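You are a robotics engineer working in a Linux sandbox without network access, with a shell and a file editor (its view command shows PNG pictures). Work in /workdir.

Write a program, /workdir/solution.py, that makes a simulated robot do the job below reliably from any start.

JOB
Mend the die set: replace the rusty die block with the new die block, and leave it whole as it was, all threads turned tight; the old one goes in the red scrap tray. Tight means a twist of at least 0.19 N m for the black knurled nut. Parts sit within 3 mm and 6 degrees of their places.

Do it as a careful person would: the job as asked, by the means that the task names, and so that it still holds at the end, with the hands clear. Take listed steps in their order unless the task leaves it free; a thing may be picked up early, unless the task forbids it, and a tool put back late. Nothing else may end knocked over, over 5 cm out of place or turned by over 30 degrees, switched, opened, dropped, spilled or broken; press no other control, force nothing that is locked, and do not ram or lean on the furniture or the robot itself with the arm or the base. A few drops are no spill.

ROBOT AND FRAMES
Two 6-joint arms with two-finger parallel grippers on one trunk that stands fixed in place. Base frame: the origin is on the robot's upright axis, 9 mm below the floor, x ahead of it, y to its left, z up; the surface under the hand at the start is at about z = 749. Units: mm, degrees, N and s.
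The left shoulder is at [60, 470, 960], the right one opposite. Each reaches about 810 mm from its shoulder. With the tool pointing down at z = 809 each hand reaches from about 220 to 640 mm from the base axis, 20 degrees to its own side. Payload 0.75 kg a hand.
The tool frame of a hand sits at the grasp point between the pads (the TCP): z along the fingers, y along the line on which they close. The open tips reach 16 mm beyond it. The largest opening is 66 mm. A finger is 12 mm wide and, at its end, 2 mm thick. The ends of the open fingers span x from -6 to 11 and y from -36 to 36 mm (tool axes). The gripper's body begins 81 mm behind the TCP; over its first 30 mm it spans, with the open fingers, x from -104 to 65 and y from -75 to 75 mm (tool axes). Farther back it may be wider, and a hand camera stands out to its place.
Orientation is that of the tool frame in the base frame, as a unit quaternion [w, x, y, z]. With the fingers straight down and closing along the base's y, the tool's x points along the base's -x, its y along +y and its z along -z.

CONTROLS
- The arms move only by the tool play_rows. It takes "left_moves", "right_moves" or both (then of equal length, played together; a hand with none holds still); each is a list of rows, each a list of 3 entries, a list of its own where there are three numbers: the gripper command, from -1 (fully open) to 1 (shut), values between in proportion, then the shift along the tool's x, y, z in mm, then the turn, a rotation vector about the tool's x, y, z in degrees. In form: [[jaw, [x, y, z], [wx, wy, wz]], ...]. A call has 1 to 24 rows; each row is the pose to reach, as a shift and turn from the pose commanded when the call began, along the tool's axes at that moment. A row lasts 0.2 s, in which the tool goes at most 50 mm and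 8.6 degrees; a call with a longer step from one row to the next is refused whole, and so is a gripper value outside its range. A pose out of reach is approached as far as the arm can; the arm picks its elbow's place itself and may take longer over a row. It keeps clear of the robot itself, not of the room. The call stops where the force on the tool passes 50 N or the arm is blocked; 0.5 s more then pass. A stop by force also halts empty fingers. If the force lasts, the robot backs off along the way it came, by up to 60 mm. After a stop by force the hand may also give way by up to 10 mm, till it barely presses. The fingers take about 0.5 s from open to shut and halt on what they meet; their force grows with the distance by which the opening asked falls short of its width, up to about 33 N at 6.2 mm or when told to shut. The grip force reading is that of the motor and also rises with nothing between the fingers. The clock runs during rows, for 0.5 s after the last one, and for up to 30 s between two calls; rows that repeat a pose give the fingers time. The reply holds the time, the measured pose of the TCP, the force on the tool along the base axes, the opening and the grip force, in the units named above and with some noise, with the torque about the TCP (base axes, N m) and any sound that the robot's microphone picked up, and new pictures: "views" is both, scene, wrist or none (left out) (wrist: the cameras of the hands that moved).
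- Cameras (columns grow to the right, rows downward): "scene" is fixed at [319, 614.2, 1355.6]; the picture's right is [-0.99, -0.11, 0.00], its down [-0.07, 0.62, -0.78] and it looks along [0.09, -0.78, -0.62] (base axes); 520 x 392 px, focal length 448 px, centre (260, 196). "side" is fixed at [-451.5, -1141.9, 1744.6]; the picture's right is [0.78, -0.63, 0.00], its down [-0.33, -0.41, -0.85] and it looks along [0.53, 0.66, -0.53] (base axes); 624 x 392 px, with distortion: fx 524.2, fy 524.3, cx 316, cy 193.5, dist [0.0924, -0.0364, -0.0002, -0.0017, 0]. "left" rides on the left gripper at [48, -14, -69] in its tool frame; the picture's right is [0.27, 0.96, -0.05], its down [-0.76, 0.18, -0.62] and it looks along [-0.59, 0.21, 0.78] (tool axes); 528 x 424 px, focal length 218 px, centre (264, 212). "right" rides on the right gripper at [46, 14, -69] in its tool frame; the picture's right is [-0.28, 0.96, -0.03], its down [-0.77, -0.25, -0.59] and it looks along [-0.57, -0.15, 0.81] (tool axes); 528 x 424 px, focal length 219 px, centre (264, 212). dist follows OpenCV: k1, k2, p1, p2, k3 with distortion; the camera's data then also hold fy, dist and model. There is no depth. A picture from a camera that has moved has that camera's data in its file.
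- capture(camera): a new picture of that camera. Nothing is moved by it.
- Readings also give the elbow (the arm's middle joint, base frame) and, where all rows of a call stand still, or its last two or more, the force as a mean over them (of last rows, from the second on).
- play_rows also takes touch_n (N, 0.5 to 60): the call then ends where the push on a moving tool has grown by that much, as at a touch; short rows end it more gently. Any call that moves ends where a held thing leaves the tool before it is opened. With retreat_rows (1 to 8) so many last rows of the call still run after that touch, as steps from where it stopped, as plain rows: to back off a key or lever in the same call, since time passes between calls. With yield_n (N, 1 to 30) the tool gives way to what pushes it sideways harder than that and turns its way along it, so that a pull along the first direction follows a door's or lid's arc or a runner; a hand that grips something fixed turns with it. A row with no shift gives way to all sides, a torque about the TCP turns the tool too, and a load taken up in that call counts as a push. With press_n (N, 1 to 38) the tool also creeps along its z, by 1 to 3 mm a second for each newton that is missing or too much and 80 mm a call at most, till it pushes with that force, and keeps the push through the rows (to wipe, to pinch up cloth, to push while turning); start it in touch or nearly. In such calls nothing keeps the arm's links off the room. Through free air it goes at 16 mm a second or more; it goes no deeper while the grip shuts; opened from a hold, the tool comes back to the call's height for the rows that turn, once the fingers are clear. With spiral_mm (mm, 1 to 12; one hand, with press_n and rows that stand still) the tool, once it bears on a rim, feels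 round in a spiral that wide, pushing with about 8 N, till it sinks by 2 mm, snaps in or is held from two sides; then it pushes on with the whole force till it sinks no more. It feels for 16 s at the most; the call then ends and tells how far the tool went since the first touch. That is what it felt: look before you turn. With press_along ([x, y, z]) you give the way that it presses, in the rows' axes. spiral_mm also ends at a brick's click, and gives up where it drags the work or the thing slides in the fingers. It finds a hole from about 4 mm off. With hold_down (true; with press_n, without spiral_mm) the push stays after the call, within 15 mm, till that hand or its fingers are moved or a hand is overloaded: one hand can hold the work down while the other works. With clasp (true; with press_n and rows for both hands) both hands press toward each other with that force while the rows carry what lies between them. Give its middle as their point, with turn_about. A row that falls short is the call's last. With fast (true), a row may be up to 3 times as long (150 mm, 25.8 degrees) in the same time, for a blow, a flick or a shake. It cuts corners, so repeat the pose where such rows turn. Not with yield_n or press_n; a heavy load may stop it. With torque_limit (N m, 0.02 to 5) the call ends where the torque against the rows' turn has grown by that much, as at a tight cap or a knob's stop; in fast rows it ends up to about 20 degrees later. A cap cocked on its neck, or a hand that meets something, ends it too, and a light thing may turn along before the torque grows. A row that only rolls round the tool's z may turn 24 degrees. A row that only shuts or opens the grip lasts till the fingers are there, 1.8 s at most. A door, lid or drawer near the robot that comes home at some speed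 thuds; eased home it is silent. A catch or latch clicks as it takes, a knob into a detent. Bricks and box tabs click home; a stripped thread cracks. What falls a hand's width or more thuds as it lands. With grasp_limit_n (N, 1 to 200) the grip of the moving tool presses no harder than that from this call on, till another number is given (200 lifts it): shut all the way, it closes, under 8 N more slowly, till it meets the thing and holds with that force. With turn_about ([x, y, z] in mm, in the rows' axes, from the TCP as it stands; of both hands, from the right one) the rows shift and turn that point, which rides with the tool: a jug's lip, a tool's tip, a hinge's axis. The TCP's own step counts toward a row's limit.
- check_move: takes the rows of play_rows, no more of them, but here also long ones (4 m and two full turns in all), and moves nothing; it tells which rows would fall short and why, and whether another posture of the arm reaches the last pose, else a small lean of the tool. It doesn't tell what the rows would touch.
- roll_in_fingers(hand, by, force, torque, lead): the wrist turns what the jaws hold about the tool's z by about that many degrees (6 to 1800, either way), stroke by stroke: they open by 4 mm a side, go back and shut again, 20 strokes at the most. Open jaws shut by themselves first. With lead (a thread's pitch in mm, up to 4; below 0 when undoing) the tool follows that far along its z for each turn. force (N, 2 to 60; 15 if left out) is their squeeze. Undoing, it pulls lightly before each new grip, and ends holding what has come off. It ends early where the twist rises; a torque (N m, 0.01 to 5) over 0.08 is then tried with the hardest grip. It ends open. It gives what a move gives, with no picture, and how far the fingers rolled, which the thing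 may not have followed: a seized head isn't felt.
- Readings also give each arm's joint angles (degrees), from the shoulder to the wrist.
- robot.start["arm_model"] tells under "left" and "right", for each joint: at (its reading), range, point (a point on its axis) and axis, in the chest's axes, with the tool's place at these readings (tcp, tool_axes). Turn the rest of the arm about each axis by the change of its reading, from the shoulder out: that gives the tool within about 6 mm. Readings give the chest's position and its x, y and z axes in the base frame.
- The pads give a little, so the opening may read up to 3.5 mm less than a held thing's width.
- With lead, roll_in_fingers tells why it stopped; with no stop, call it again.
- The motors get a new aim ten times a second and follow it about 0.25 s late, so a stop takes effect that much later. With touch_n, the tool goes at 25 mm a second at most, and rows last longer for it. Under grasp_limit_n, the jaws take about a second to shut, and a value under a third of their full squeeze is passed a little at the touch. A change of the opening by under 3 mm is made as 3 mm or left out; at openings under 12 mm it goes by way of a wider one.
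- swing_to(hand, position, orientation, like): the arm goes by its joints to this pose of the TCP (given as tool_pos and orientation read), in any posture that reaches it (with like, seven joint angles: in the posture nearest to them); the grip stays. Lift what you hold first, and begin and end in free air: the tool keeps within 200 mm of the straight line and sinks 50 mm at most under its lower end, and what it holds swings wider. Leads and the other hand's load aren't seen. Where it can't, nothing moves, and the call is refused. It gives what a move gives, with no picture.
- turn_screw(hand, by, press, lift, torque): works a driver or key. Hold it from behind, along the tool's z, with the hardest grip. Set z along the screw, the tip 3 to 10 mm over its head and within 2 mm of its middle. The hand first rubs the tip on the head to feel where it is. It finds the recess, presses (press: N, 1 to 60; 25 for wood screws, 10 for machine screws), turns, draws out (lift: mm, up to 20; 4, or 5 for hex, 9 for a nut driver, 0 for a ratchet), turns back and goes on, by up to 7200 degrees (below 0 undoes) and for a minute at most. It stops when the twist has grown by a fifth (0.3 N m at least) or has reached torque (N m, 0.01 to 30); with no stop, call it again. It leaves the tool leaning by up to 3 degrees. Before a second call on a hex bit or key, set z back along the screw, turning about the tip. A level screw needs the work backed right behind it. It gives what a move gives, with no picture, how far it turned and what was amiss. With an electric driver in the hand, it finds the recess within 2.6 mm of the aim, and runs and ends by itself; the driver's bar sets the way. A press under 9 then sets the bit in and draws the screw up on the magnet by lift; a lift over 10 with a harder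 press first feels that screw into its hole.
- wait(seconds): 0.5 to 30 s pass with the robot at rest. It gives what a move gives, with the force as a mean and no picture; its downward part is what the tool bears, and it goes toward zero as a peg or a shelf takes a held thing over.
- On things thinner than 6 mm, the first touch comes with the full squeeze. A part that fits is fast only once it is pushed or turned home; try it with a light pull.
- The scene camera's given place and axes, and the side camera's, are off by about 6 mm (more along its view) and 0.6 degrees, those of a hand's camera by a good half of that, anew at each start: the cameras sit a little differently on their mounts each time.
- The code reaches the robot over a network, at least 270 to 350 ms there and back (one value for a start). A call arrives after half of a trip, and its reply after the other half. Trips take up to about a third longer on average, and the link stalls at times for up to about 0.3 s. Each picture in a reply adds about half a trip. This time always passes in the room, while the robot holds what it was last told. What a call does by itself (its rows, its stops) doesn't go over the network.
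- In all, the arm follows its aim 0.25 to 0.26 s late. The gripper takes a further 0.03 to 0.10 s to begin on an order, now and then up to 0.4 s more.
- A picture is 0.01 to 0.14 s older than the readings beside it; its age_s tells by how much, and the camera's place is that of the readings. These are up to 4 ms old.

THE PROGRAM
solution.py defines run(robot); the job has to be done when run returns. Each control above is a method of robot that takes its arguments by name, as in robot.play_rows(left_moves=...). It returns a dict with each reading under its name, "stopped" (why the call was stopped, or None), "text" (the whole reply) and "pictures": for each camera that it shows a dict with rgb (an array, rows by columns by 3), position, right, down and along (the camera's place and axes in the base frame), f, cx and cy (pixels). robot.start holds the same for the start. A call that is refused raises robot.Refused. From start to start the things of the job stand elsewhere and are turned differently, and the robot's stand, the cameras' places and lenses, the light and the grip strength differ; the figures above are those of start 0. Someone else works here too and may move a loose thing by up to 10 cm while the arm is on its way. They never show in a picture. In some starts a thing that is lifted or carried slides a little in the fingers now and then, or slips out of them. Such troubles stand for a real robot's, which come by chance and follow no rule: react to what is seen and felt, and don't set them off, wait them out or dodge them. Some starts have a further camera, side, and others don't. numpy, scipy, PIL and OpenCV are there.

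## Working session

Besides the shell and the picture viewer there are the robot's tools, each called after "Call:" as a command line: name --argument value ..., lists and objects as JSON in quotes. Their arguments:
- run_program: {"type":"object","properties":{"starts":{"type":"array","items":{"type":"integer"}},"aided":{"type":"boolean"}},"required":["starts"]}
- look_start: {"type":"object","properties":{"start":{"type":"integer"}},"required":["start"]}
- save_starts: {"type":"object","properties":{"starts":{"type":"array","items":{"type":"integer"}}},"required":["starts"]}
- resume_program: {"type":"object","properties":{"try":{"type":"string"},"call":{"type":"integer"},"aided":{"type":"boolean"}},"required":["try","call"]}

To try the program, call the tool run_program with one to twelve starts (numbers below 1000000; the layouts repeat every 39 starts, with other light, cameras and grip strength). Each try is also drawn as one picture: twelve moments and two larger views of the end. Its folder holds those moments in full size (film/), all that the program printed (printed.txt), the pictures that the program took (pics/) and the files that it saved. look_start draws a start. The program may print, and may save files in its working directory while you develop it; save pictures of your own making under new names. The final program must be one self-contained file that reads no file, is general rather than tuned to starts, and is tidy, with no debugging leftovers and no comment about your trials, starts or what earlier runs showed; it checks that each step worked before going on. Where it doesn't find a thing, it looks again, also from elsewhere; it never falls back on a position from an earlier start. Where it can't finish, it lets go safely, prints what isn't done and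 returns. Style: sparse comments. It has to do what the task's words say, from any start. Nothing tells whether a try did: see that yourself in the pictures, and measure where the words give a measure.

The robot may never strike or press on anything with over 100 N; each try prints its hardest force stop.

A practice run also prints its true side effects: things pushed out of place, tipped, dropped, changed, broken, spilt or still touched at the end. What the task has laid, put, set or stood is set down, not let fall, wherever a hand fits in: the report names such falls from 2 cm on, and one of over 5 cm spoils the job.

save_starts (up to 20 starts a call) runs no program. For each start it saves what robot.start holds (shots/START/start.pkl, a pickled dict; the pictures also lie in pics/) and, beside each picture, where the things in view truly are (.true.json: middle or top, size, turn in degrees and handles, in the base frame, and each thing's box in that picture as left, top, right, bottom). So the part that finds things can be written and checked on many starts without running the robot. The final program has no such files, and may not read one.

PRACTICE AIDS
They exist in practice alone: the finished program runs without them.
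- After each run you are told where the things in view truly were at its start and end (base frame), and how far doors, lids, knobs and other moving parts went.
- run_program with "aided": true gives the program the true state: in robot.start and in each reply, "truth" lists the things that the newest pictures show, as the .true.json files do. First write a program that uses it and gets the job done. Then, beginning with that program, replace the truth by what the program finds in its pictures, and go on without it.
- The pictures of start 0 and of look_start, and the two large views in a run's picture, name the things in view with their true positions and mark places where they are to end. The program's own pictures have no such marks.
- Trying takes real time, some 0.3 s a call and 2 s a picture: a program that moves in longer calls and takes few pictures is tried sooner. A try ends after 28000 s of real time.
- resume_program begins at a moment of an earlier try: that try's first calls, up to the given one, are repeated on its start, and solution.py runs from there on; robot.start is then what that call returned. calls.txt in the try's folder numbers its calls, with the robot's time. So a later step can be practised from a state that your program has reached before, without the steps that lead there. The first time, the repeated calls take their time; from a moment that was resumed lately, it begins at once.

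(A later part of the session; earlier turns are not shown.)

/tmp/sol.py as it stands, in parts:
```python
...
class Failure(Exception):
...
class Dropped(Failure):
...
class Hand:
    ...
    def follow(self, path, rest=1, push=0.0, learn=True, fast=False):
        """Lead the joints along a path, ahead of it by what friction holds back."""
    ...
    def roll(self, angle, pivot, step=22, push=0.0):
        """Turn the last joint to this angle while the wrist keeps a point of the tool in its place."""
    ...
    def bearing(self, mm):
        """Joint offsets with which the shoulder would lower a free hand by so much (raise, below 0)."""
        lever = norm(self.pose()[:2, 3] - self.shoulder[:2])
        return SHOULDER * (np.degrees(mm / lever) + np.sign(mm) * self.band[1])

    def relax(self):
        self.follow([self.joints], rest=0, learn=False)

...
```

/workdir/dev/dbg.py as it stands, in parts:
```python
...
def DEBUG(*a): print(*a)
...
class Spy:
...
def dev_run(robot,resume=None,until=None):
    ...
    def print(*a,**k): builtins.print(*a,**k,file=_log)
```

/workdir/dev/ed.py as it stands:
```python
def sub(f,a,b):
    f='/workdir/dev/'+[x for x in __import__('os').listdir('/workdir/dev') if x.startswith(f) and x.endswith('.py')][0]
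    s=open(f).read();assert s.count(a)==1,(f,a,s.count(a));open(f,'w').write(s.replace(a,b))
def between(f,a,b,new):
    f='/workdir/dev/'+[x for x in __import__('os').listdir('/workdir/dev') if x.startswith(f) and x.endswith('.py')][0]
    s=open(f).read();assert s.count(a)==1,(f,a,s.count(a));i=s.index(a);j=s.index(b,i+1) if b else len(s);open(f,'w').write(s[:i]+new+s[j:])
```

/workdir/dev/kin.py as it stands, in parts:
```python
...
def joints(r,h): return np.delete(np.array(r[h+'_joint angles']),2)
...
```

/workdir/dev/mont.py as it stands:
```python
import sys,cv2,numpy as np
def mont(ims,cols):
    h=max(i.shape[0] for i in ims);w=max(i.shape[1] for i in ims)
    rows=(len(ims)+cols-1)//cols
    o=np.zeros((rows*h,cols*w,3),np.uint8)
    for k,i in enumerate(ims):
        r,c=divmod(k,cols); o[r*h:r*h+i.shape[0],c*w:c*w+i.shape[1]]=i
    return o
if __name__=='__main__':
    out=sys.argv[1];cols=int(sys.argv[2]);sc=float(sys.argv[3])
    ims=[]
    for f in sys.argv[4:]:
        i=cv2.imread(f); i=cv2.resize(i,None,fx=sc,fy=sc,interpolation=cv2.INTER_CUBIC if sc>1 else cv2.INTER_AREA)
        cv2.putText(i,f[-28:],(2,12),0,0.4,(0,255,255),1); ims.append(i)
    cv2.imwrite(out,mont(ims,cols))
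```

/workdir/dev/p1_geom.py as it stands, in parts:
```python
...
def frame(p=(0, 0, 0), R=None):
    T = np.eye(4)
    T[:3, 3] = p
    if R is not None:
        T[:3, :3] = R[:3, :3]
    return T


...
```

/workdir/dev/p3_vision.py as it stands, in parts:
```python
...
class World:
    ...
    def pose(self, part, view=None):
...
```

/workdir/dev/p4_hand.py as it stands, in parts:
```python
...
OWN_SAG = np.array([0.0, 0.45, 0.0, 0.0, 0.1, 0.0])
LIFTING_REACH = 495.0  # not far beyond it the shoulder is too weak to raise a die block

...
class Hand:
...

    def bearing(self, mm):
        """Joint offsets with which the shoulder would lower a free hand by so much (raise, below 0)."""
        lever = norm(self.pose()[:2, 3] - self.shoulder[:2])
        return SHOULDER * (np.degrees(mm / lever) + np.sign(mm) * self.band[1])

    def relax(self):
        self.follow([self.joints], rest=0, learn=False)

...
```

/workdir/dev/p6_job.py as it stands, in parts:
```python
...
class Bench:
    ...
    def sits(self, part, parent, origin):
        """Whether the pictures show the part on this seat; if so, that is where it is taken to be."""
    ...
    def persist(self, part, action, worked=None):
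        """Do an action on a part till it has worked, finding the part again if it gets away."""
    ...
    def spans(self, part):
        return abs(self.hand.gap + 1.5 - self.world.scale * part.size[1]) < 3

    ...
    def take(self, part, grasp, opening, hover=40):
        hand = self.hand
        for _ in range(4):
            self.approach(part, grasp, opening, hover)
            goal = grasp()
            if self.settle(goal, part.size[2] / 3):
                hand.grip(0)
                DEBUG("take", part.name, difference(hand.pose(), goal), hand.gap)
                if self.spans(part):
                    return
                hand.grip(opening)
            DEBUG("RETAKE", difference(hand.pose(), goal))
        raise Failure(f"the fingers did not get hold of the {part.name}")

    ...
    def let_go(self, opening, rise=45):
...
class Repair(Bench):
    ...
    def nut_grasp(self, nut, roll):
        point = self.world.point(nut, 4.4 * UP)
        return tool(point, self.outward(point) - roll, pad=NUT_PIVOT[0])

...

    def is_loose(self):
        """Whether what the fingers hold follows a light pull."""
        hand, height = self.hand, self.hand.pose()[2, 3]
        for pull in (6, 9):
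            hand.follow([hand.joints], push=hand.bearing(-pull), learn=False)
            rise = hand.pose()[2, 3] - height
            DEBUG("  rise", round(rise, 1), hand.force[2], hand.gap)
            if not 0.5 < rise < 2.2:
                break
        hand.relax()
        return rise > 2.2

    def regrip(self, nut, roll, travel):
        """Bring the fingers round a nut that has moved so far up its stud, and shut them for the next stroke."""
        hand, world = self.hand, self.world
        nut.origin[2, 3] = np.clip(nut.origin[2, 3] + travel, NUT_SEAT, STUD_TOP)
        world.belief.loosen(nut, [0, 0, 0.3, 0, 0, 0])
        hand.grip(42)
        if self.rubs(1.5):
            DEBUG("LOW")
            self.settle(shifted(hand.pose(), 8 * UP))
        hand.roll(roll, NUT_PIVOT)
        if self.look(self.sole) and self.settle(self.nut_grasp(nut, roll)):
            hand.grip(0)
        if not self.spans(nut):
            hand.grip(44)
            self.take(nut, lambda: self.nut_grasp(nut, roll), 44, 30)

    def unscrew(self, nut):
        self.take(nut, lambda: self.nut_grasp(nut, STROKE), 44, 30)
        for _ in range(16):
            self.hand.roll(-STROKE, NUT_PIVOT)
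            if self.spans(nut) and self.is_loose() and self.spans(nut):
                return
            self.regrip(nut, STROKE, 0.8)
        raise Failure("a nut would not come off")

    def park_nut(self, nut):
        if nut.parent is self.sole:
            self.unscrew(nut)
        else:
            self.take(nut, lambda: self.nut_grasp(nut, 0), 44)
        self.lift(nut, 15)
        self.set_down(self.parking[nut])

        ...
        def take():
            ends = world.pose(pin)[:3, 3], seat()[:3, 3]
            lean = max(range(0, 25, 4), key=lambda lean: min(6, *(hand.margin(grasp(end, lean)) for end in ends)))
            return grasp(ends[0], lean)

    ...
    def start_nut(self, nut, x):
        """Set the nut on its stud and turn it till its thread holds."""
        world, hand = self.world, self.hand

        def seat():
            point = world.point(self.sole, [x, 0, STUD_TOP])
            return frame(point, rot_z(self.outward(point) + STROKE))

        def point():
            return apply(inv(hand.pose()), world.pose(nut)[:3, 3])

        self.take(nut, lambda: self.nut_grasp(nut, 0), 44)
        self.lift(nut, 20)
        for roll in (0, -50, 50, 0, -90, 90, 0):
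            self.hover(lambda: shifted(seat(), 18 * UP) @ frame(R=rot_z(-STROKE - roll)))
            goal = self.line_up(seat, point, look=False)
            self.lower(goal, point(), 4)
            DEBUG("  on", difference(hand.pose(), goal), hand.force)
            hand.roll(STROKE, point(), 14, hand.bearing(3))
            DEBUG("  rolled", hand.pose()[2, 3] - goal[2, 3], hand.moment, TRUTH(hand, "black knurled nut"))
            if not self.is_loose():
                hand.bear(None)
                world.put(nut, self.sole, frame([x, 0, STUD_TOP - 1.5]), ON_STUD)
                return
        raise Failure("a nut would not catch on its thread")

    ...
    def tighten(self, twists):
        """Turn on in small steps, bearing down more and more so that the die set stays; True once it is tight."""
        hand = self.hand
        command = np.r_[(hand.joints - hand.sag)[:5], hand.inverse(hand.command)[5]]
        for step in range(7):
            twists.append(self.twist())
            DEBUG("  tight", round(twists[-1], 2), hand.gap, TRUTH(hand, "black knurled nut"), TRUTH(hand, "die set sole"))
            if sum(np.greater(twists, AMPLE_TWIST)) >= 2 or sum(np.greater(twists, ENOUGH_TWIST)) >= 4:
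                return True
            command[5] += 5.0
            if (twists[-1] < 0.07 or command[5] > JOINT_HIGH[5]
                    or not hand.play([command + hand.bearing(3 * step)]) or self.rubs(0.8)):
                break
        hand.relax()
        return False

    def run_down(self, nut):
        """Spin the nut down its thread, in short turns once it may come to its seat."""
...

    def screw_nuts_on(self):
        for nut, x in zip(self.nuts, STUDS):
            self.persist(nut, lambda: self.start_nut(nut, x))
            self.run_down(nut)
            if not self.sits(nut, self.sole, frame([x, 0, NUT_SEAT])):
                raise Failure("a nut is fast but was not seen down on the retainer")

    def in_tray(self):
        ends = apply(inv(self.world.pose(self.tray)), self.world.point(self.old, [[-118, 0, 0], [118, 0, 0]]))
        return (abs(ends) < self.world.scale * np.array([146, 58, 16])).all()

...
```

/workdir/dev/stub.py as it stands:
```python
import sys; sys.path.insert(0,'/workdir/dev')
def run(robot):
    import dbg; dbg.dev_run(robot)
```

```bash
cd /workdir && grep -E "^(5[5-9]|6[0-9]|7[0-2]) " runs/029_start98/trace.txt | sed 's/ sag \[[^]]*\]//' | cut -c1-250; python dev/mont.py /tmp/m.png 2 0.7 runs/029_start98/f062.jpg runs/029_start98/f071.jpg;  grep -h "  rise" runs/02[478]*/log.txt | awk '{print $2}' | sort -n | uniq -c | awk '{printf "%s:%s ",$2,$1}'
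```

```text
55 r n2 j-0.3 p [284.5  22.5 817.2] q [ 64.6  47.7  62.    2.5  71.3 149.7] q-c [-0.01  0.49 -0.09 -0.06 -0.14  0.45] g 42.2 0.1 F [0.2, -0.2, -0.6] M [0.0, -0.03, 0.01] follow<aim<settle<regrip
56 r n3 j1.0 p [284.4  22.7 817.2] q [ 64.6  47.7  61.9   2.6  71.3 149.3] q-c [-0.03  0.5  -0.1   0.04 -0.17  0.  ] g 23.1 33.2 F [4.7, 9.3, 0.8] M [-0.23, 0.09, 0.09] grip<regrip<unscrew<park_nut
57 r n14 j1.0 p [282.3  24.1 817.6] q [  64.6   47.7   61.8    3.4   71.3 -149.2] q-c [-0.02  0.48 -0.11  0.22 -0.13  1.  ] g 23.1 32.9 F [5.0, 8.0, 4.4] M [0.51, -0.03, -0.13] follow<roll<unscrew<park_nut
58 r n2 j1.0 p [282.2  24.  817.7] q [  64.6   47.7   61.9    3.4   71.3 -149.3] q-c [ 0.01  2.04  0.05 -0.    0.09 -0.1 ] g 23.1 33.3 F [7.4, 16.0, -3.9] M [0.04, 0.06, 0.06] follow<is_loose<unscrew<park_nut
59 r n1 j1.0 p [282.3  24.  817.5] q [  64.6   47.6   62.1    3.4   71.  -149.2] q-c [-0.01  0.34  0.24 -0.   -0.2   0.09] g 23.1 32.7 F [5.6, 11.8, 5.9] M [-0.49, 0.28, -0.01] follow<relax<is_loose<unscrew
60 r n3 j-0.3 p [282.4  24.6 817.5] q [  64.6   47.6   62.1    3.4   70.8 -149.2] q-c [ 0.01  0.35  0.23 -0.01 -0.36  0.11] g 42.2 0.0 F [2.3, 4.5, 0.6] M [-0.28, 0.04, 0.01] grip<regrip<unscrew<park_nut
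61 r n14 j-0.3 p [284.6  23.9 817.3] q [ 64.6  47.6  62.2   2.7  70.6 149.5] q-c [ 0.    0.41  0.09 -0.1  -0.39 -0.68] g 42.2 0.0 F [0.4, -0.1, -2.3] M [0.1, 0.0, -0.04] follow<roll<regrip<unscrew
63 r n2 j-0.3 p [285.   23.4 817.3] q [ 64.6  47.5  62.3   2.6  70.6 149.6] q-c [-0.04  0.46 -0.02  0.25 -0.55  0.43] g 42.2 0.1 F [1.4, 3.9, -0.6] M [0.16, -0.01, -0.03] follow<aim<settle<regrip
64 r n2 j-0.3 p [284.2  21.7 817. ] q [ 64.6  47.5  62.3   2.5  71.1 149.3] q-c [ 0.03  0.45  0.05 -0.09 -0.13  0.28] g 42.2 0.1 F [-4.5, -8.4, -2.2] M [0.31, -0.17, -0.05] follow<aim<settle<regrip
65 r n3 j1.0 p [284.3  21.8 817.1] q [ 64.6  47.5  62.3   2.6  71.1 149.4] q-c [-0.02  0.45  0.05  0.02 -0.17  0.34] g 23.5 32.9 F [-0.3, -1.3, 0.2] M [-0.02, 0.2, -0.04] grip<regrip<unscrew<park_nut
66 r n14 j1.0 p [282.9  24.7 819.2] q [  64.7   47.5   62.     3.1   71.  -149.3] q-c [ 0.08  0.41 -0.33 -0.06 -0.24  0.98] g 23.5 33.3 F [2.6, 4.1, 0.2] M [0.29, -0.07, -0.04] follow<roll<unscrew<park_nut
67 r n2 j1.0 p [283.1  24.7 819.6] q [  64.7   47.4   62.1    3.    70.9 -149. ] q-c [ 0.01  2.    0.07 -0.09  0.03  0.26] g 23.5 32.9 F [1.7, 2.2, -6.5] M [0.29, -0.01, -0.02] follow<is_loose<unscrew<park_nut
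68 r n1 j1.0 p [283.3  24.8 819.5] q [  64.7   47.5   62.     3.    71.  -148.9] q-c [-0.01  0.5  -0.07 -0.    0.12  0.13] g 23.5 32.8 F [-0.1, -3.9, -0.7] M [-0.31, 0.15, 0.0] follow<relax<is_loose<unscrew
69 r n3 j-0.3 p [283.4  25.  819.5] q [  64.7   47.5   61.9    3.    71.  -148.9] q-c [-0.01  0.55 -0.16 -0.    0.17  0.13] g 42.2 0.1 F [-0.8, -3.0, -0.1] M [-0.32, 0.17, 0.04] grip<regrip<unscrew<park_nut
70 r n14 j-0.3 p [284.4  24.2 819.6] q [ 64.7  47.5  61.9   2.4  71.1 149.8] q-c [ 0.07  0.42  0.01  0.01 -0.12 -0.44] g 42.2 0.0 F [-2.3, -4.6, -2.1] M [0.33, -0.08, -0.04] follow<roll<regrip<unscrew
72 r n2 j-0.3 p [284.7  22.9 818.1] q [ 64.2  47.4  62.4   3.6  70.7 148.5] q-c [ 0.21  1.51 -0.41 -0.12  0.17  0.18] g 42.2 0.0 F [6.5, 11.6, -2.6] M [-0.1, -0.04, 0.03] follow<move<settle<regrip
-0.6:1 -0.3:5 -0.2:15 -0.1:62 -0.0:81 0.0:53 0.1:110 0.2:64 0.3:20 0.4:4 0.5:3 0.6:2 0.7:1 0.8:1 0.9:2 1.0:3 1.1:3 1.2:1 1.4:1 1.5:3 1.6:2 1.8:1 2.0:2 2.2:1 2.4:1 2.6:1 2.8:1 2.9:1 3.0:2 3.1:1 3.4:2 3.5:1 3.8:3 4.0:1 4.1:1 4.2:1 4.3:1 4.4:1 4.5:1 4.6:2 4.7:3 4.8:2 4.9:1 5.1:2 5.2:4 5.3:1 5.4:3 5.5:1 5.7:2 5.8:2 5.9:1 6.0:1 6.2:1 6.4:1 6.5:1 6.6:1 6.7:2 6.9:2 7.0:2 7.3:2 7.7:1 7.8:1 8.0:1 8.1:1 8.2:2 8.3:1 8.4:1 9.0:1 9.1:1 9.3:1 9.4:1 9.6:1 10.0:1 10.7:1 
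```

View /tmp/m.png

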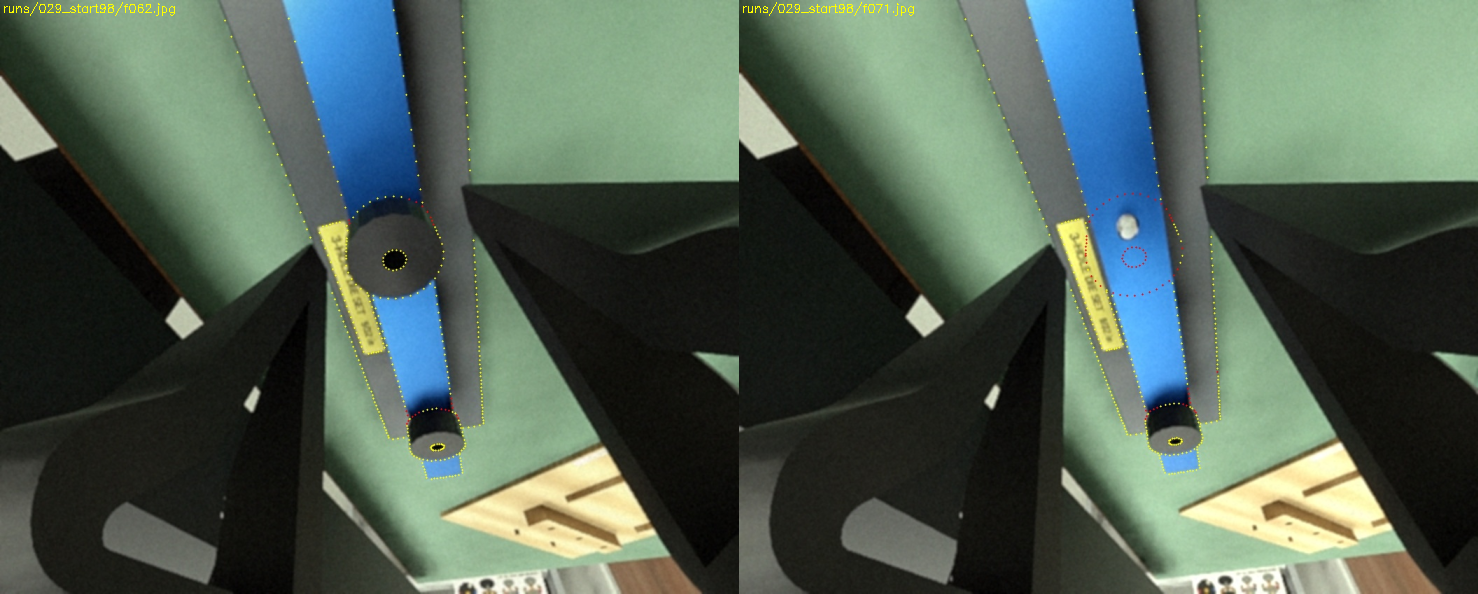

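```bash
cd /workdir && cat > solution.py <<'E'
import sys; sys.path.insert(0,'/workdir/dev')
import dbg
from dbg import *
def test(self):
    for nut in self.nuts:
        self.take(nut, lambda: self.nut_grasp(nut, 0), 44, 30)
        h=self.hand;z=h.pose()[2,3];q=h.joints.copy();lever=norm(h.pose()[:2,3]-h.shoulder[:2]);out=[]
        for F in (4,7,10,13,16,19):
            h.follow([q],push=-SHOULDER*(F*lever/3000+h.band[1]),learn=False);out.append(f'{F}:{h.pose()[2,3]-z:.1f}/{h.force[2]}')
            if h.pose()[2,3]-z>3: break
        builtins.print(round(lever),round(h.band[1],2),round(self.world.scale,2),*out)
        h.follow([q],learn=False);self.let_go(44)
def run(robot):
    Repair.take_apart=test
    dbg.dev_run(robot,None,'take_apart')
E
```

```text
(no output)
```

Call:
run_program --starts '[85,98,64,80]' --aided true

```text
start 85: the program ran to its end; ended at 115 s after 64 calls; force stops 0; side effects: none; picture: runs/030_start85/film.png
truly, at the start (base frame, mm): die set sole middle [452.0, -51.0, 773.0], turned -110.0 degrees; new die block middle [503.0, -389.0, 764.0], turned 133.0 degrees; punch pin middle [485.0, 43.0, 771.0], turned -110.0 degrees; punch pin middle [452.0, -51.0, 771.0], turned -110.0 degrees; blue retainer middle [452.0, -51.0, 790.0], turned -110.0 degrees; black knurled nut middle [469.0, -4.0, 801.0], turned -1.0 degrees; black knurled nut middle [435.0, -98.0, 801.0], turned -25.0 degrees; rusty die block middle [452.0, -51.0, 763.0], turned -110.0 degrees; red scrap tray top [545.0, 234.0, 750.0], turned -82.0 degrees; red scrap tray middle [545.0, 234.0, 763.0], turned -82.0 degrees; spares board middle [424.0, -454.0, 757.0], turned -106.0 degrees; die set leaflet middle [733.0, -100.0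, 879.0], turned -92.0 degrees
truly, at the end (base frame, mm): die set sole middle [389.0, -120.0, 773.0], turned -115.0 degrees; new die block middle [503.0, -389.0, 764.0], turned 133.0 degrees; punch pin middle [432.0, -30.0, 771.0], turned -115.0 degrees; punch pin middle [389.0, -120.0, 771.0], turned -115.0 degrees; blue retainer middle [389.0, -121.0, 790.0], turned -116.0 degrees; black knurled nut middle [411.0, -75.0, 801.0], turned -6.0 degrees; black knurled nut middle [367.0, -165.0, 801.0], turned -30.0 degrees; rusty die block middle [389.0, -120.0, 763.0], turned -115.0 degrees; red scrap tray top [545.0, 234.0, 750.0], turned -82.0 degrees; spares board middle [424.0, -454.0, 757.0], turned -106.0 degrees; die set leaflet middle [733.0, -100.0, 879.0], turned -92.0 degrees; red scrap tray middle [545.0, 234.0, 763.0], turned -82.0 degrees
536 0.86 0.93 4:-0.1/-4.0 7:-0.1/-4.3 10:-0.1/-15.3 13:0.3/-14.6 16:0.3/-12.6 19:0.1/-19.5
440 0.93 0.93 4:-0.1/-2.1 7:-0.1/-3.7 10:-0.0/-11.0 13:1.8/-10.1 16:2.4/-15.1 19:2.4/-16.7

start 98: the program ran to its end; ended at 100 s after 55 calls; force stops 0; side effects: none; picture: runs/030_start98/film.png
truly, at the start (base frame, mm): die set sole middle [280.0, -21.0, 771.0], turned -94.0 degrees; new die block middle [503.0, -225.0, 751.0], turned -79.0 degrees; blue retainer middle [280.0, -21.0, 789.0], turned -94.0 degrees; black knurled nut middle [284.0, 31.0, 801.0], turned 147.0 degrees; black knurled nut middle [277.0, -73.0, 800.0], turned -94.0 degrees; rusty die block middle [280.0, -21.0, 761.0], turned -94.0 degrees; red scrap tray top [417.0, 275.0, 748.0], turned -82.0 degrees; red scrap tray middle [417.0, 275.0, 761.0], turned -82.0 degrees; die set leaflet middle [655.0, -43.0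, 877.0], turned -91.0 degrees; spares board middle [411.0, -389.0, 754.0], turned -146.0 degrees
truly, at the end (base frame, mm): die set sole middle [280.0, -22.0, 771.0], turned -93.0 degrees; new die block middle [503.0, -225.0, 751.0], turned -79.0 degrees; blue retainer middle [280.0, -22.0, 789.0], turned -93.0 degrees; black knurled nut middle [283.0, 30.0, 801.0], turned 147.0 degrees; black knurled nut middle [277.0, -74.0, 800.0], turned -93.0 degrees; rusty die block middle [280.0, -22.0, 761.0], turned -93.0 degrees; red scrap tray top [417.0, 275.0, 748.0], turned -82.0 degrees; red scrap tray middle [417.0, 275.0, 761.0], turned -82.0 degrees; spares board middle [411.0, -389.0, 754.0], turned -146.0 degrees; die set leaflet middle [655.0, -43.0, 877.0], turned -91.0 degrees
551 1.0 0.96 4:0.1/-6.2 7:0.1/-6.6 10:0.1/-10.9 13:0.2/-10.7 16:0.5/-15.8 19:0.5/-19.4
454 1.08 0.96 4:0.0/-5.0 7:0.0/-7.2 10:0.1/-9.9 13:0.1/-15.6 16:0.1/-15.0 19:0.1/-17.0

start 64: the program ran to its end; ended at 134 s after 76 calls; force stops 0; side effects: none; picture: runs/030_start64/film.png
truly, at the start (base frame, mm): die set sole middle [443.0, -140.0, 769.0], turned -129.0 degrees; new die block middle [373.0, -425.0, 762.0], turned 142.0 degrees; punch pin middle [507.0, -62.0, 767.0], turned -129.0 degrees; punch pin middle [443.0, -140.0, 767.0], turned -129.0 degrees; punch pin middle [380.0, -217.0, 767.0], turned -129.0 degrees; blue retainer middle [443.0, -140.0, 786.0], turned -129.0 degrees; black knurled nut middle [475.0, -101.0, 797.0], turned -38.0 degrees; black knurled nut middle [412.0, -178.0, 798.0], turned -11.0 degrees; rusty die block middle [443.0, -140.0, 760.0], turned -129.0 degrees; red scrap tray top [477.0, 203.0, 747.0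], turned -66.0 degrees; red scrap tray middle [477.0, 203.0, 760.0], turned -66.0 degrees; spares board middle [341.0, -450.0, 753.0], turned -114.0 degrees; die set leaflet middle [668.0, -195.0, 876.0], turned -93.0 degrees
truly, at the end (base frame, mm): die set sole middle [424.0, -149.0, 769.0], turned -130.0 degrees; new die block middle [373.0, -425.0, 762.0], turned 142.0 degrees; punch pin middle [488.0, -72.0, 767.0], turned -130.0 degrees; punch pin middle [425.0, -148.0, 767.0], turned -130.0 degrees; punch pin middle [361.0, -225.0, 767.0], turned -130.0 degrees; blue retainer middle [424.0, -149.0, 786.0], turned -130.0 degrees; black knurled nut middle [456.0, -110.0, 797.0], turned -37.0 degrees; black knurled nut middle [392.0, -187.0, 798.0], turned -11.0 degrees; rusty die block middle [425.0, -148.0, 760.0], turned -130.0 degrees; red scrap tray top [477.0, 203.0, 747.0], turned -66.0 degrees; die set leaflet middle [668.0, -195.0, 876.0], turned -93.0 degrees; spares board middle [341.0, -450.0, 753.0], turned -114.0 degrees; red scrap tray middle [477.0, 203.0, 760.0], turned -66.0 degrees
538 1.06 0.92 4:0.0/-5.7 7:0.1/-10.8 10:0.1/-12.1 13:0.2/-14.2 16:0.2/-13.3 19:0.4/-19.2
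439 1.05 0.92 4:0.1/-8.3 7:0.1/-12.0 10:0.2/-17.7 13:0.1/-13.0 16:1.0/-18.3 19:1.3/-16.2

start 80: the program ran to its end; ended at 127 s after 72 calls; force stops 0; side effects: none; picture: runs/030_start80/film.png
truly, at the start (base frame, mm): die set sole middle [434.0, -95.0, 769.0], turned -91.0 degrees; new die block middle [502.0, -411.0, 760.0], turned -32.0 degrees; punch pin middle [432.0, -211.0, 767.0], turned -91.0 degrees; blue retainer middle [434.0, -95.0, 789.0], turned -91.0 degrees; black knurled nut middle [435.0, -36.0, 803.0], turned -48.0 degrees; black knurled nut middle [433.0, -153.0, 803.0], turned -111.0 degrees; rusty die block middle [434.0, -95.0, 758.0], turned -91.0 degrees; red scrap tray top [447.0, 205.0, 743.0], turned -76.0 degrees; red scrap tray middle [447.0, 205.0, 758.0], turned -76.0 degrees; spares board middle [422.0, -458.0, 750.0], turned -104.0 degrees
truly, at the end (base frame, mm): die set sole middle [414.0, -128.0, 769.0], turned -92.0 degrees; new die block middle [502.0, -411.0, 760.0], turned -32.0 degrees; punch pin middle [410.0, -244.0, 767.0], turned -92.0 degrees; blue retainer middle [414.0, -128.0, 789.0], turned -93.0 degrees; black knurled nut middle [416.0, -70.0, 803.0], turned -49.0 degrees; black knurled nut middle [412.0, -186.0, 803.0], turned -112.0 degrees; rusty die block middle [414.0, -128.0, 758.0], turned -92.0 degrees; red scrap tray top [447.0, 205.0, 743.0], turned -76.0 degrees; spares board middle [422.0, -458.0, 750.0], turned -104.0 degrees; die set leaflet middle [715.0, -52.0, 872.0], turned -93.0 degrees; red scrap tray middle [447.0, 205.0, 758.0], turned -76.0 degrees
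537 1.02 1.07 4:0.1/-4.9 7:0.1/-5.3 10:0.2/-12.7 13:0.2/-14.6 16:0.2/-17.8 19:0.3/-18.5
451 1.05 1.08 4:0.1/-7.8 7:0.2/-6.3 10:0.2/-12.1 13:0.3/-16.8 16:0.3/-12.9 19:0.3/-13.5
```

```bash
cd /workdir/dev && cat > /tmp/e.py <<'E'
from ed import *
between('p6','    def is_loose(','    def regrip(','''    def is_loose(self):
        """Whether what the fingers hold follows a pull that is too light to raise the die set."""
        hand, joints, height = self.hand, self.hand.joints, self.hand.pose()[2, 3]
        for pull in (8, 12):
            hand.follow([joints], push=hand.bearing(-pull), learn=False)
            rise = hand.pose()[2, 3] - height
            DEBUG("  rise", round(rise, 1), hand.force[2], hand.gap)
            if not 0.5 < rise < 3:
                break
        hand.relax()
        return rise >= 3

''')
between('p4','    def bearing(','    def relax(','''    def bearing(self, force):
        """Joint offsets with which the shoulder bears down with this force (pulls up, below 0)."""
        lever = norm(self.pose()[:2, 3] - self.shoulder[:2])
        return SHOULDER * (force * lever / SHOULDER_STIFFNESS + np.sign(force) * self.band[1])

''')
sub('p4','LIFTING_REACH = 495.0','SHOULDER_STIFFNESS = 3000.0  # N mm a degree\nLIFTING_REACH = 495.0')
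sub('p6','14, hand.bearing(3))','14, hand.bearing(2.2))')
sub('p6','hand.bearing(3 * step)','hand.bearing(2.2 * step)')
between('p6','    def unscrew(','    def park_nut(','''    def unscrew(self, nut):
        self.take(nut, lambda: self.nut_grasp(nut, STROKE), 44, 30)
        for stroke in range(16):
            if self.spans(nut) and self.is_loose() and self.spans(nut):
                return
            if stroke:
                self.regrip(nut, STROKE, 0.8)
            self.hand.roll(-STROKE, NUT_PIVOT)
        raise Failure("a nut would not come off")

''')
sub('p6','''        raise Failure(f"the fingers did not get hold of the {part.name}")''','''        raise Dropped(f"the fingers did not get hold of the {part.name}")''')
between('p6','    def screw_nuts_on(','    def in_tray(','''    def screw_on(self, nut, x):
        self.start_nut(nut, x)
        self.run_down(nut)
        if not self.sits(nut, self.sole, frame([x, 0, NUT_SEAT])):
            raise Failure("a nut is fast but was not seen down on the retainer")

    def screw_nuts_on(self):
        for nut, x in zip(self.nuts, STUDS):
            self.persist(nut, lambda: self.screw_on(nut, x))

''')
E
PYTHONPATH=. python /tmp/e.py; grep -n "bearing" p*.py; cp stub.py ../solution.py
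```

```text
p4_hand.py:222:    def bearing(self, force):
p6_job.py:483:            hand.follow([joints], push=hand.bearing(-pull), learn=False)
p6_job.py:655:            hand.roll(STROKE, point(), 14, hand.bearing(2.2))
p6_job.py:668:        """Turn on in small steps, bearing down more and more so that the die set stays; True once it is tight."""
p6_job.py:678:                    or not hand.play([command + hand.bearing(2.2 * step)]) or self.rubs(0.8)):
```

Call:
run_program --starts '[113,114,115,118,121,123,133,136,137,142,143,145]'

```text
start 113: the program ran to its end; ended at 632 s after 375 calls; force stops 0; side effects: none; picture: runs/031_start113/film.png
truly, at the start (base frame, mm): die set sole middle [439.0, -98.0, 771.0], turned -126.0 degrees; new die block middle [531.0, -340.0, 764.0], turned -22.0 degrees; punch pin middle [500.0, -13.0, 769.0], turned -126.0 degrees; punch pin middle [439.0, -98.0, 769.0], turned -126.0 degrees; punch pin middle [377.0, -183.0, 769.0], turned -126.0 degrees; blue retainer middle [439.0, -98.0, 789.0], turned -126.0 degrees; black knurled nut middle [470.0, -56.0, 800.0], turned -126.0 degrees; black knurled nut middle [408.0, -141.0, 800.0], turned -126.0 degrees; rusty die block middle [439.0, -98.0, 761.0], turned -126.0 degrees; red scrap tray top [495.0, 199.0, 748.0], turned -124.0 degrees; red scrap tray middle [495.0, 199.0, 761.0], turned -124.0 degrees; spares board middle [510.0, -386.0, 754.0], turned -95.0 degrees
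truly, at the end (base frame, mm): die set sole middle [416.0, -106.0, 771.0], turned -103.0 degrees; new die block middle [416.0, -106.0, 761.0], turned -103.0 degrees; punch pin middle [440.0, -4.0, 769.0], turned -124.0 degrees; punch pin middle [416.0, -106.0, 769.0], turned -121.0 degrees; punch pin middle [393.0, -208.0, 769.0], turned -103.0 degrees; blue retainer middle [415.0, -107.0, 789.0], turned -103.0 degrees; black knurled nut middle [539.0, -110.0, 751.0], turned 156.0 degrees; black knurled nut middle [365.0, -526.0, 751.0], turned 106.0 degrees; rusty die block middle [349.0, -47.0, 751.0], turned -93.0 degrees; red scrap tray top [495.0, 199.0, 748.0], turned -124.0 degrees; spares board middle [510.0, -386.0, 754.0], turned -95.0 degrees; red scrap tray middle [495.0, 199.0, 761.0], turned -124.0 degrees
FAILED screw_nuts_on 371 Failure('the right arm is held up')

start 114: the program ran to its end; ended at 1197 s after 730 calls; force stops 0; side effects: none; picture: runs/031_start114/film.png
truly, at the start (base frame, mm): die set sole middle [339.0, -3.0, 757.0], turned -118.0 degrees; new die block middle [469.0, -275.0, 744.0], turned 82.0 degrees; blue retainer middle [339.0, -3.0, 774.0], turned -118.0 degrees; black knurled nut middle [363.0, 42.0, 786.0], turned 80.0 degrees; black knurled nut middle [316.0, -48.0, 786.0], turned 33.0 degrees; rusty die block middle [339.0, -3.0, 747.0], turned -118.0 degrees; red scrap tray top [423.0, 317.0, 735.0], turned -72.0 degrees; red scrap tray middle [423.0, 317.0, 747.0], turned -72.0 degrees
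truly, at the end (base frame, mm): die set sole middle [342.0, -6.0, 757.0], turned -116.0 degrees; new die block middle [341.0, -6.0, 747.0], turned -116.0 degrees; blue retainer middle [341.0, -5.0, 774.0], turned -116.0 degrees; black knurled nut middle [364.0, 40.0, 786.0], turned -127.0 degrees; black knurled nut middle [319.0, -51.0, 786.0], turned 116.0 degrees; rusty die block middle [426.0, 315.0, 742.0], turned -163.0 degrees; red scrap tray top [423.0, 317.0, 735.0], turned -72.0 degrees; red scrap tray middle [423.0, 317.0, 747.0], turned -72.0 degrees; spares board middle [482.0, -364.0, 741.0], turned -77.0 degrees

start 115: the program ran to its end; ended at 1098 s after 665 calls; force stops 0; side effects: none; picture: runs/031_start115/film.png
truly, at the start (base frame, mm): die set sole middle [500.0, -67.0, 779.0], turned -63.0 degrees; new die block middle [469.0, -384.0, 771.0], turned -176.0 degrees; punch pin middle [500.0, -67.0, 777.0], turned -63.0 degrees; punch pin middle [552.0, -170.0, 777.0], turned -63.0 degrees; blue retainer middle [500.0, -67.0, 798.0], turned -63.0 degrees; black knurled nut middle [474.0, -15.0, 813.0], turned 99.0 degrees; black knurled nut middle [526.0, -119.0, 812.0], turned 113.0 degrees; rusty die block middle [500.0, -67.0, 768.0], turned -63.0 degrees; red scrap tray top [451.0, 188.0, 753.0], turned -87.0 degrees; red scrap tray middle [451.0, 188.0, 768.0], turned -87.0 degrees; spares board middle [479.0, -449.0, 760.0], turned -83.0 degrees
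truly, at the end (base frame, mm): die set sole middle [498.0, -63.0, 779.0], turned -65.0 degrees; new die block middle [498.0, -62.0, 768.0], turned 115.0 degrees; blue retainer middle [498.0, -62.0, 798.0], turned -65.0 degrees; black knurled nut middle [473.0, -10.0, 811.0], turned 24.0 degrees; black knurled nut middle [523.0, -115.0, 811.0], turned -22.0 degrees; rusty die block middle [449.0, 188.0, 761.0], turned -178.0 degrees; red scrap tray top [451.0, 188.0, 753.0], turned -87.0 degrees; spares board middle [479.0, -449.0, 760.0], turned -83.0 degrees; red scrap tray middle [451.0, 188.0, 768.0], turned -87.0 degrees

start 118: the program ran to its end; ended at 1150 s after 670 calls; force stops 0; side effects: none; picture: runs/031_start118/film.png
truly, at the start (base frame, mm): die set sole middle [444.0, -53.0, 777.0], turned -53.0 degrees; new die block middle [381.0, -412.0, 768.0], turned 4.0 degrees; blue retainer middle [444.0, -53.0, 797.0], turned -53.0 degrees; black knurled nut middle [409.0, -7.0, 810.0], turned 53.0 degrees; black knurled nut middle [480.0, -99.0, 811.0], turned 63.0 degrees; rusty die block middle [444.0, -53.0, 766.0], turned -53.0 degrees; red scrap tray top [489.0, 208.0, 751.0], turned -78.0 degrees; red scrap tray middle [489.0, 208.0, 766.0], turned -78.0 degrees
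truly, at the end (base frame, mm): die set sole middle [446.0, -60.0, 777.0], turned -54.0 degrees; new die block middle [446.0, -60.0, 766.0], turned -54.0 degrees; punch pin middle [446.0, -60.0, 775.0], turned -50.0 degrees; punch pin middle [515.0, -154.0, 775.0], turned -52.0 degrees; blue retainer middle [447.0, -60.0, 797.0], turned -54.0 degrees; black knurled nut middle [412.0, -13.0, 810.0], turned -150.0 degrees; black knurled nut middle [481.0, -107.0, 810.0], turned -26.0 degrees; rusty die block middle [491.0, 208.0, 760.0], turned 12.0 degrees; red scrap tray top [489.0, 208.0, 751.0], turned -78.0 degrees; spares board middle [490.0, -468.0, 758.0], turned -81.0 degrees; red scrap tray middle [489.0, 208.0, 766.0], turned -78.0 degrees

start 121: the program ran to its end; ended at 1124 s after 686 calls; force stops 0; side effects: none; picture: runs/031_start121/film.png
truly, at the start (base frame, mm): die set sole middle [477.0, -70.0, 760.0], turned -34.0 degrees; new die block middle [371.0, -394.0, 750.0], turned 77.0 degrees; blue retainer middle [477.0, -70.0, 777.0], turned -34.0 degrees; black knurled nut middle [434.0, -40.0, 790.0], turned -77.0 degrees; black knurled nut middle [521.0, -99.0, 789.0], turned -34.0 degrees; rusty die block middle [477.0, -70.0, 749.0], turned -34.0 degrees; red scrap tray top [447.0, 167.0, 736.0], turned -96.0 degrees; red scrap tray middle [447.0, 167.0, 749.0], turned -96.0 degrees; spares board middle [476.0, -439.0, 742.0], turned -77.0 degrees; die set leaflet middle [733.0, -89.0, 865.0], turned -89.0 degrees
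truly, at the end (base frame, mm): die set sole middle [476.0, -68.0, 760.0], turned -34.0 degrees; new die block middle [476.0, -69.0, 749.0], turned -34.0 degrees; punch pin middle [476.0, -69.0, 757.0], turned -27.0 degrees; blue retainer middle [476.0, -69.0, 777.0], turned -33.0 degrees; black knurled nut middle [432.0, -39.0, 789.0], turned 10.0 degrees; black knurled nut middle [519.0, -97.0, 789.0], turned -17.0 degrees; rusty die block middle [449.0, 166.0, 743.0], turned -6.0 degrees; red scrap tray top [447.0, 167.0, 736.0], turned -96.0 degrees; spares board middle [476.0, -439.0, 742.0], turned -77.0 degrees; red scrap tray middle [447.0, 167.0, 749.0], turned -96.0 degrees

start 123: the program ran to its end; ended at 1316 s after 768 calls; force stops 0; side effects: none; picture: runs/031_start123/film.png
truly, at the start (base frame, mm): die set sole middle [490.0, -60.0, 770.0], turned -95.0 degrees; new die block middle [458.0, -295.0, 762.0], turned 178.0 degrees; punch pin middle [499.0, 57.0, 768.0], turned -95.0 degrees; punch pin middle [480.0, -176.0, 768.0], turned -95.0 degrees; blue retainer middle [490.0, -60.0, 789.0], turned -95.0 degrees; black knurled nut middle [495.0, -1.0, 802.0], turned -95.0 degrees; black knurled nut middle [485.0, -118.0, 802.0], turned -95.0 degrees; rusty die block middle [490.0, -60.0, 758.0], turned -95.0 degrees; red scrap tray top [466.0, 285.0, 744.0], turned -92.0 degrees; red scrap tray middle [466.0, 285.0, 758.0], turned -92.0 degrees; spares board middle [450.0, -373.0, 751.0], turned -97.0 degrees
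truly, at the end (base frame, mm): die set sole middle [487.0, -56.0, 770.0], turned -95.0 degrees; new die block middle [487.0, -56.0, 758.0], turned -95.0 degrees; punch pin middle [497.0, 60.0, 768.0], turned -80.0 degrees; punch pin middle [478.0, -173.0, 768.0], turned -86.0 degrees; blue retainer middle [487.0, -56.0, 789.0], turned -95.0 degrees; black knurled nut middle [492.0, 2.0, 802.0], turned -108.0 degrees; black knurled nut middle [482.0, -114.0, 802.0], turned 178.0 degrees; rusty die block middle [466.0, 282.0, 752.0], turned -2.0 degrees; red scrap tray top [466.0, 285.0, 744.0], turned -92.0 degrees; spares board middle [451.0, -379.0, 751.0], turned -96.0 degrees; red scrap tray middle [466.0, 285.0, 758.0], turned -92.0 degrees

start 133: the program ran to its end; ended at 1245 s after 761 calls; force stops 0; side effects: none; picture: runs/031_start133/film.png
truly, at the start (base frame, mm): die set sole middle [415.0, -47.0, 762.0], turned -46.0 degrees; new die block middle [399.0, -312.0, 754.0], turned 48.0 degrees; blue retainer middle [415.0, -47.0, 779.0], turned -46.0 degrees; black knurled nut middle [380.0, -10.0, 790.0], turned 62.0 degrees; black knurled nut middle [451.0, -84.0, 791.0], turned -128.0 degrees; rusty die block middle [415.0, -47.0, 752.0], turned -46.0 degrees; red scrap tray top [408.0, 251.0, 739.0], turned -99.0 degrees; red scrap tray middle [408.0, 251.0, 752.0], turned -99.0 degrees; die set leaflet middle [660.0, 55.0, 868.0], turned -95.0 degrees; spares board middle [460.0, -353.0, 745.0], turned -90.0 degrees
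truly, at the end (base frame, mm): die set sole middle [417.0, -45.0, 762.0], turned -48.0 degrees; new die block middle [417.0, -45.0, 752.0], turned -47.0 degrees; punch pin middle [417.0, -45.0, 760.0], turned -64.0 degrees; punch pin middle [486.0, -120.0, 760.0], turned -66.0 degrees; blue retainer middle [417.0, -45.0, 779.0], turned 133.0 degrees; black knurled nut middle [382.0, -8.0, 790.0], turned -32.0 degrees; black knurled nut middle [451.0, -83.0, 790.0], turned 139.0 degrees; rusty die block middle [407.0, 246.0, 746.0], turned -9.0 degrees; red scrap tray top [408.0, 251.0, 739.0], turned -99.0 degrees; spares board middle [460.0, -353.0, 745.0], turned -90.0 degrees; red scrap tray middle [408.0, 251.0, 752.0], turned -99.0 degrees

start 136: the program ran to its end; ended at 1014 s after 621 calls; force stops 0; side effects: none; picture: runs/031_start136/film.png
truly, at the start (base frame, mm): die set sole middle [415.0, -158.0, 762.0], turned -123.0 degrees; new die block middle [335.0, -404.0, 755.0], turned 175.0 degrees; punch pin middle [415.0, -158.0, 760.0], turned -123.0 degrees; blue retainer middle [415.0, -158.0, 780.0], turned -123.0 degrees; black knurled nut middle [443.0, -114.0, 792.0], turned -125.0 degrees; black knurled nut middle [387.0, -202.0, 793.0], turned -57.0 degrees; rusty die block middle [415.0, -158.0, 752.0], turned -123.0 degrees; red scrap tray top [444.0, 220.0, 739.0], turned -84.0 degrees; red scrap tray middle [444.0, 220.0, 752.0], turned -84.0 degrees; spares board middle [415.0, -494.0, 746.0], turned -87.0 degrees; die set leaflet middle [702.0, -104.0, 868.0], turned -90.0 degrees
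truly, at the end (base frame, mm): die set sole middle [416.0, -160.0, 762.0], turned -123.0 degrees; new die block middle [417.0, -161.0, 752.0], turned -123.0 degrees; blue retainer middle [417.0, -160.0, 780.0], turned -123.0 degrees; black knurled nut middle [445.0, -117.0, 791.0], turned 19.0 degrees; black knurled nut middle [388.0, -204.0, 791.0], turned 97.0 degrees; rusty die block middle [443.0, 218.0, 746.0], turned -174.0 degrees; red scrap tray top [444.0, 220.0, 739.0], turned -84.0 degrees; spares board middle [414.0, -493.0, 746.0], turned -87.0 degrees; red scrap tray middle [444.0, 220.0, 752.0], turned -84.0 degrees

start 137: the program ran to its end; ended at 941 s after 576 calls; force stops 0; side effects: none; picture: runs/031_start137/film.png
truly, at the start (base frame, mm): die set sole middle [280.0, -21.0, 771.0], turned -94.0 degrees; new die block middle [503.0, -225.0, 751.0], turned -79.0 degrees; blue retainer middle [280.0, -21.0, 789.0], turned -94.0 degrees; black knurled nut middle [284.0, 31.0, 801.0], turned 147.0 degrees; black knurled nut middle [277.0, -73.0, 800.0], turned -94.0 degrees; rusty die block middle [280.0, -21.0, 761.0], turned -94.0 degrees; red scrap tray top [417.0, 275.0, 748.0], turned -82.0 degrees; die set leaflet middle [655.0, -43.0, 877.0], turned -91.0 degrees; spares board middle [411.0, -389.0, 754.0], turned -146.0 degrees; red scrap tray middle [417.0, 275.0, 761.0], turned -82.0 degrees
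truly, at the end (base frame, mm): die set sole middle [276.0, -27.0, 771.0], turned -93.0 degrees; new die block middle [277.0, -27.0, 761.0], turned -93.0 degrees; punch pin middle [272.0, -131.0, 769.0], turned -68.0 degrees; blue retainer middle [277.0, -26.0, 789.0], turned -93.0 degrees; black knurled nut middle [279.0, 25.0, 800.0], turned 135.0 degrees; black knurled nut middle [274.0, -79.0, 800.0], turned -109.0 degrees; rusty die block middle [418.0, 276.0, 755.0], turned -173.0 degrees; red scrap tray top [417.0, 275.0, 748.0], turned -82.0 degrees; spares board middle [411.0, -389.0, 754.0], turned -146.0 degrees; red scrap tray middle [417.0, 275.0, 761.0], turned -82.0 degrees

start 142: the program ran to its end; ended at 1155 s after 704 calls; force stops 0; side effects: none; picture: runs/031_start142/film.png
truly, at the start (base frame, mm): die set sole middle [444.0, -139.0, 769.0], turned -129.0 degrees; new die block middle [373.0, -425.0, 762.0], turned 142.0 degrees; punch pin middle [380.0, -217.0, 767.0], turned -129.0 degrees; blue retainer middle [444.0, -139.0, 786.0], turned -129.0 degrees; black knurled nut middle [475.0, -101.0, 797.0], turned -38.0 degrees; black knurled nut middle [412.0, -178.0, 798.0], turned -11.0 degrees; rusty die block middle [444.0, -139.0, 760.0], turned -129.0 degrees; red scrap tray top [477.0, 203.0, 747.0], turned -66.0 degrees; die set leaflet middle [668.0, -195.0, 876.0], turned -93.0 degrees; spares board middle [342.0, -450.0, 753.0], turned -114.0 degrees; red scrap tray middle [477.0, 203.0, 760.0], turned -66.0 degrees
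truly, at the end (base frame, mm): die set sole middle [445.0, -142.0, 769.0], turned -129.0 degrees; new die block middle [445.0, -143.0, 760.0], turned -129.0 degrees; punch pin middle [507.0, -65.0, 767.0], turned -100.0 degrees; blue retainer middle [445.0, -142.0, 786.0], turned -129.0 degrees; black knurled nut middle [476.0, -103.0, 797.0], turned -146.0 degrees; black knurled nut middle [414.0, -181.0, 797.0], turned -61.0 degrees; rusty die block middle [477.0, 202.0, 754.0], turned -156.0 degrees; red scrap tray top [477.0, 203.0, 747.0], turned -66.0 degrees; spares board middle [341.0, -450.0, 753.0], turned -114.0 degrees; red scrap tray middle [477.0, 203.0, 760.0], turned -66.0 degrees

start 143: the program ran to its end; ended at 1030 s after 589 calls; force stops 0; side effects: none; picture: runs/031_start143/film.png
truly, at the start (base frame, mm): die set sole middle [433.0, -126.0, 771.0], turned -62.0 degrees; new die block middle [409.0, -319.0, 751.0], turned -165.0 degrees; punch pin middle [385.0, -35.0, 769.0], turned -62.0 degrees; punch pin middle [433.0, -126.0, 769.0], turned -62.0 degrees; punch pin middle [482.0, -217.0, 769.0], turned -62.0 degrees; blue retainer middle [433.0, -126.0, 788.0], turned -62.0 degrees; black knurled nut middle [409.0, -81.0, 800.0], turned 100.0 degrees; black knurled nut middle [457.0, -171.0, 801.0], turned 65.0 degrees; rusty die block middle [433.0, -126.0, 761.0], turned -62.0 degrees; red scrap tray top [509.0, 220.0, 748.0], turned -74.0 degrees; red scrap tray middle [509.0, 220.0, 761.0], turned -74.0 degrees; spares board middle [454.0, -448.0, 754.0], turned -80.0 degrees; die set leaflet middle [703.0, -110.0, 877.0], turned -81.0 degrees
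truly, at the end (base frame, mm): die set sole middle [433.0, -124.0, 771.0], turned -63.0 degrees; new die block middle [433.0, -124.0, 761.0], turned -62.0 degrees; punch pin middle [386.0, -33.0, 769.0], turned -64.0 degrees; punch pin middle [433.0, -124.0, 769.0], turned -80.0 degrees; punch pin middle [481.0, -215.0, 769.0], turned -48.0 degrees; blue retainer middle [433.0, -124.0, 788.0], turned -62.0 degrees; black knurled nut middle [409.0, -78.0, 800.0], turned -17.0 degrees; black knurled nut middle [457.0, -170.0, 800.0], turned 0.0 degrees; rusty die block middle [509.0, 219.0, 755.0], turned 16.0 degrees; red scrap tray top [509.0, 220.0, 748.0], turned -74.0 degrees; spares board middle [454.0, -448.0, 754.0], turned -80.0 degrees; red scrap tray middle [509.0, 220.0, 761.0], turned -74.0 degrees

start 145: the program ran to its end; ended at 1027 s after 602 calls; force stops 0; side effects: none; picture: runs/031_start145/film.png
truly, at the start (base frame, mm): die set sole middle [452.0, -39.0, 776.0], turned -65.0 degrees; new die block middle [404.0, -340.0, 767.0], turned -116.0 degrees; blue retainer middle [452.0, -39.0, 794.0], turned -65.0 degrees; black knurled nut middle [429.0, 9.0, 806.0], turned -65.0 degrees; black knurled nut middle [474.0, -88.0, 806.0], turned -3.0 degrees; rusty die block middle [452.0, -39.0, 765.0], turned -65.0 degrees; red scrap tray top [412.0, 243.0, 752.0], turned -82.0 degrees; red scrap tray middle [412.0, 243.0, 765.0], turned -82.0 degrees
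truly, at the end (base frame, mm): die set sole middle [452.0, -44.0, 776.0], turned -65.0 degrees; new die block middle [452.0, -44.0, 765.0], turned -66.0 degrees; punch pin middle [496.0, -141.0, 774.0], turned -63.0 degrees; blue retainer middle [452.0, -43.0, 794.0], turned -65.0 degrees; black knurled nut middle [429.0, 5.0, 806.0], turned -161.0 degrees; black knurled nut middle [474.0, -93.0, 806.0], turned -18.0 degrees; rusty die block middle [412.0, 243.0, 760.0], turned -172.0 degrees; red scrap tray top [412.0, 243.0, 752.0], turned -82.0 degrees; spares board middle [505.0, -373.0, 759.0], turned -72.0 degrees; red scrap tray middle [412.0, 243.0, 766.0], turned -82.0 degrees
```

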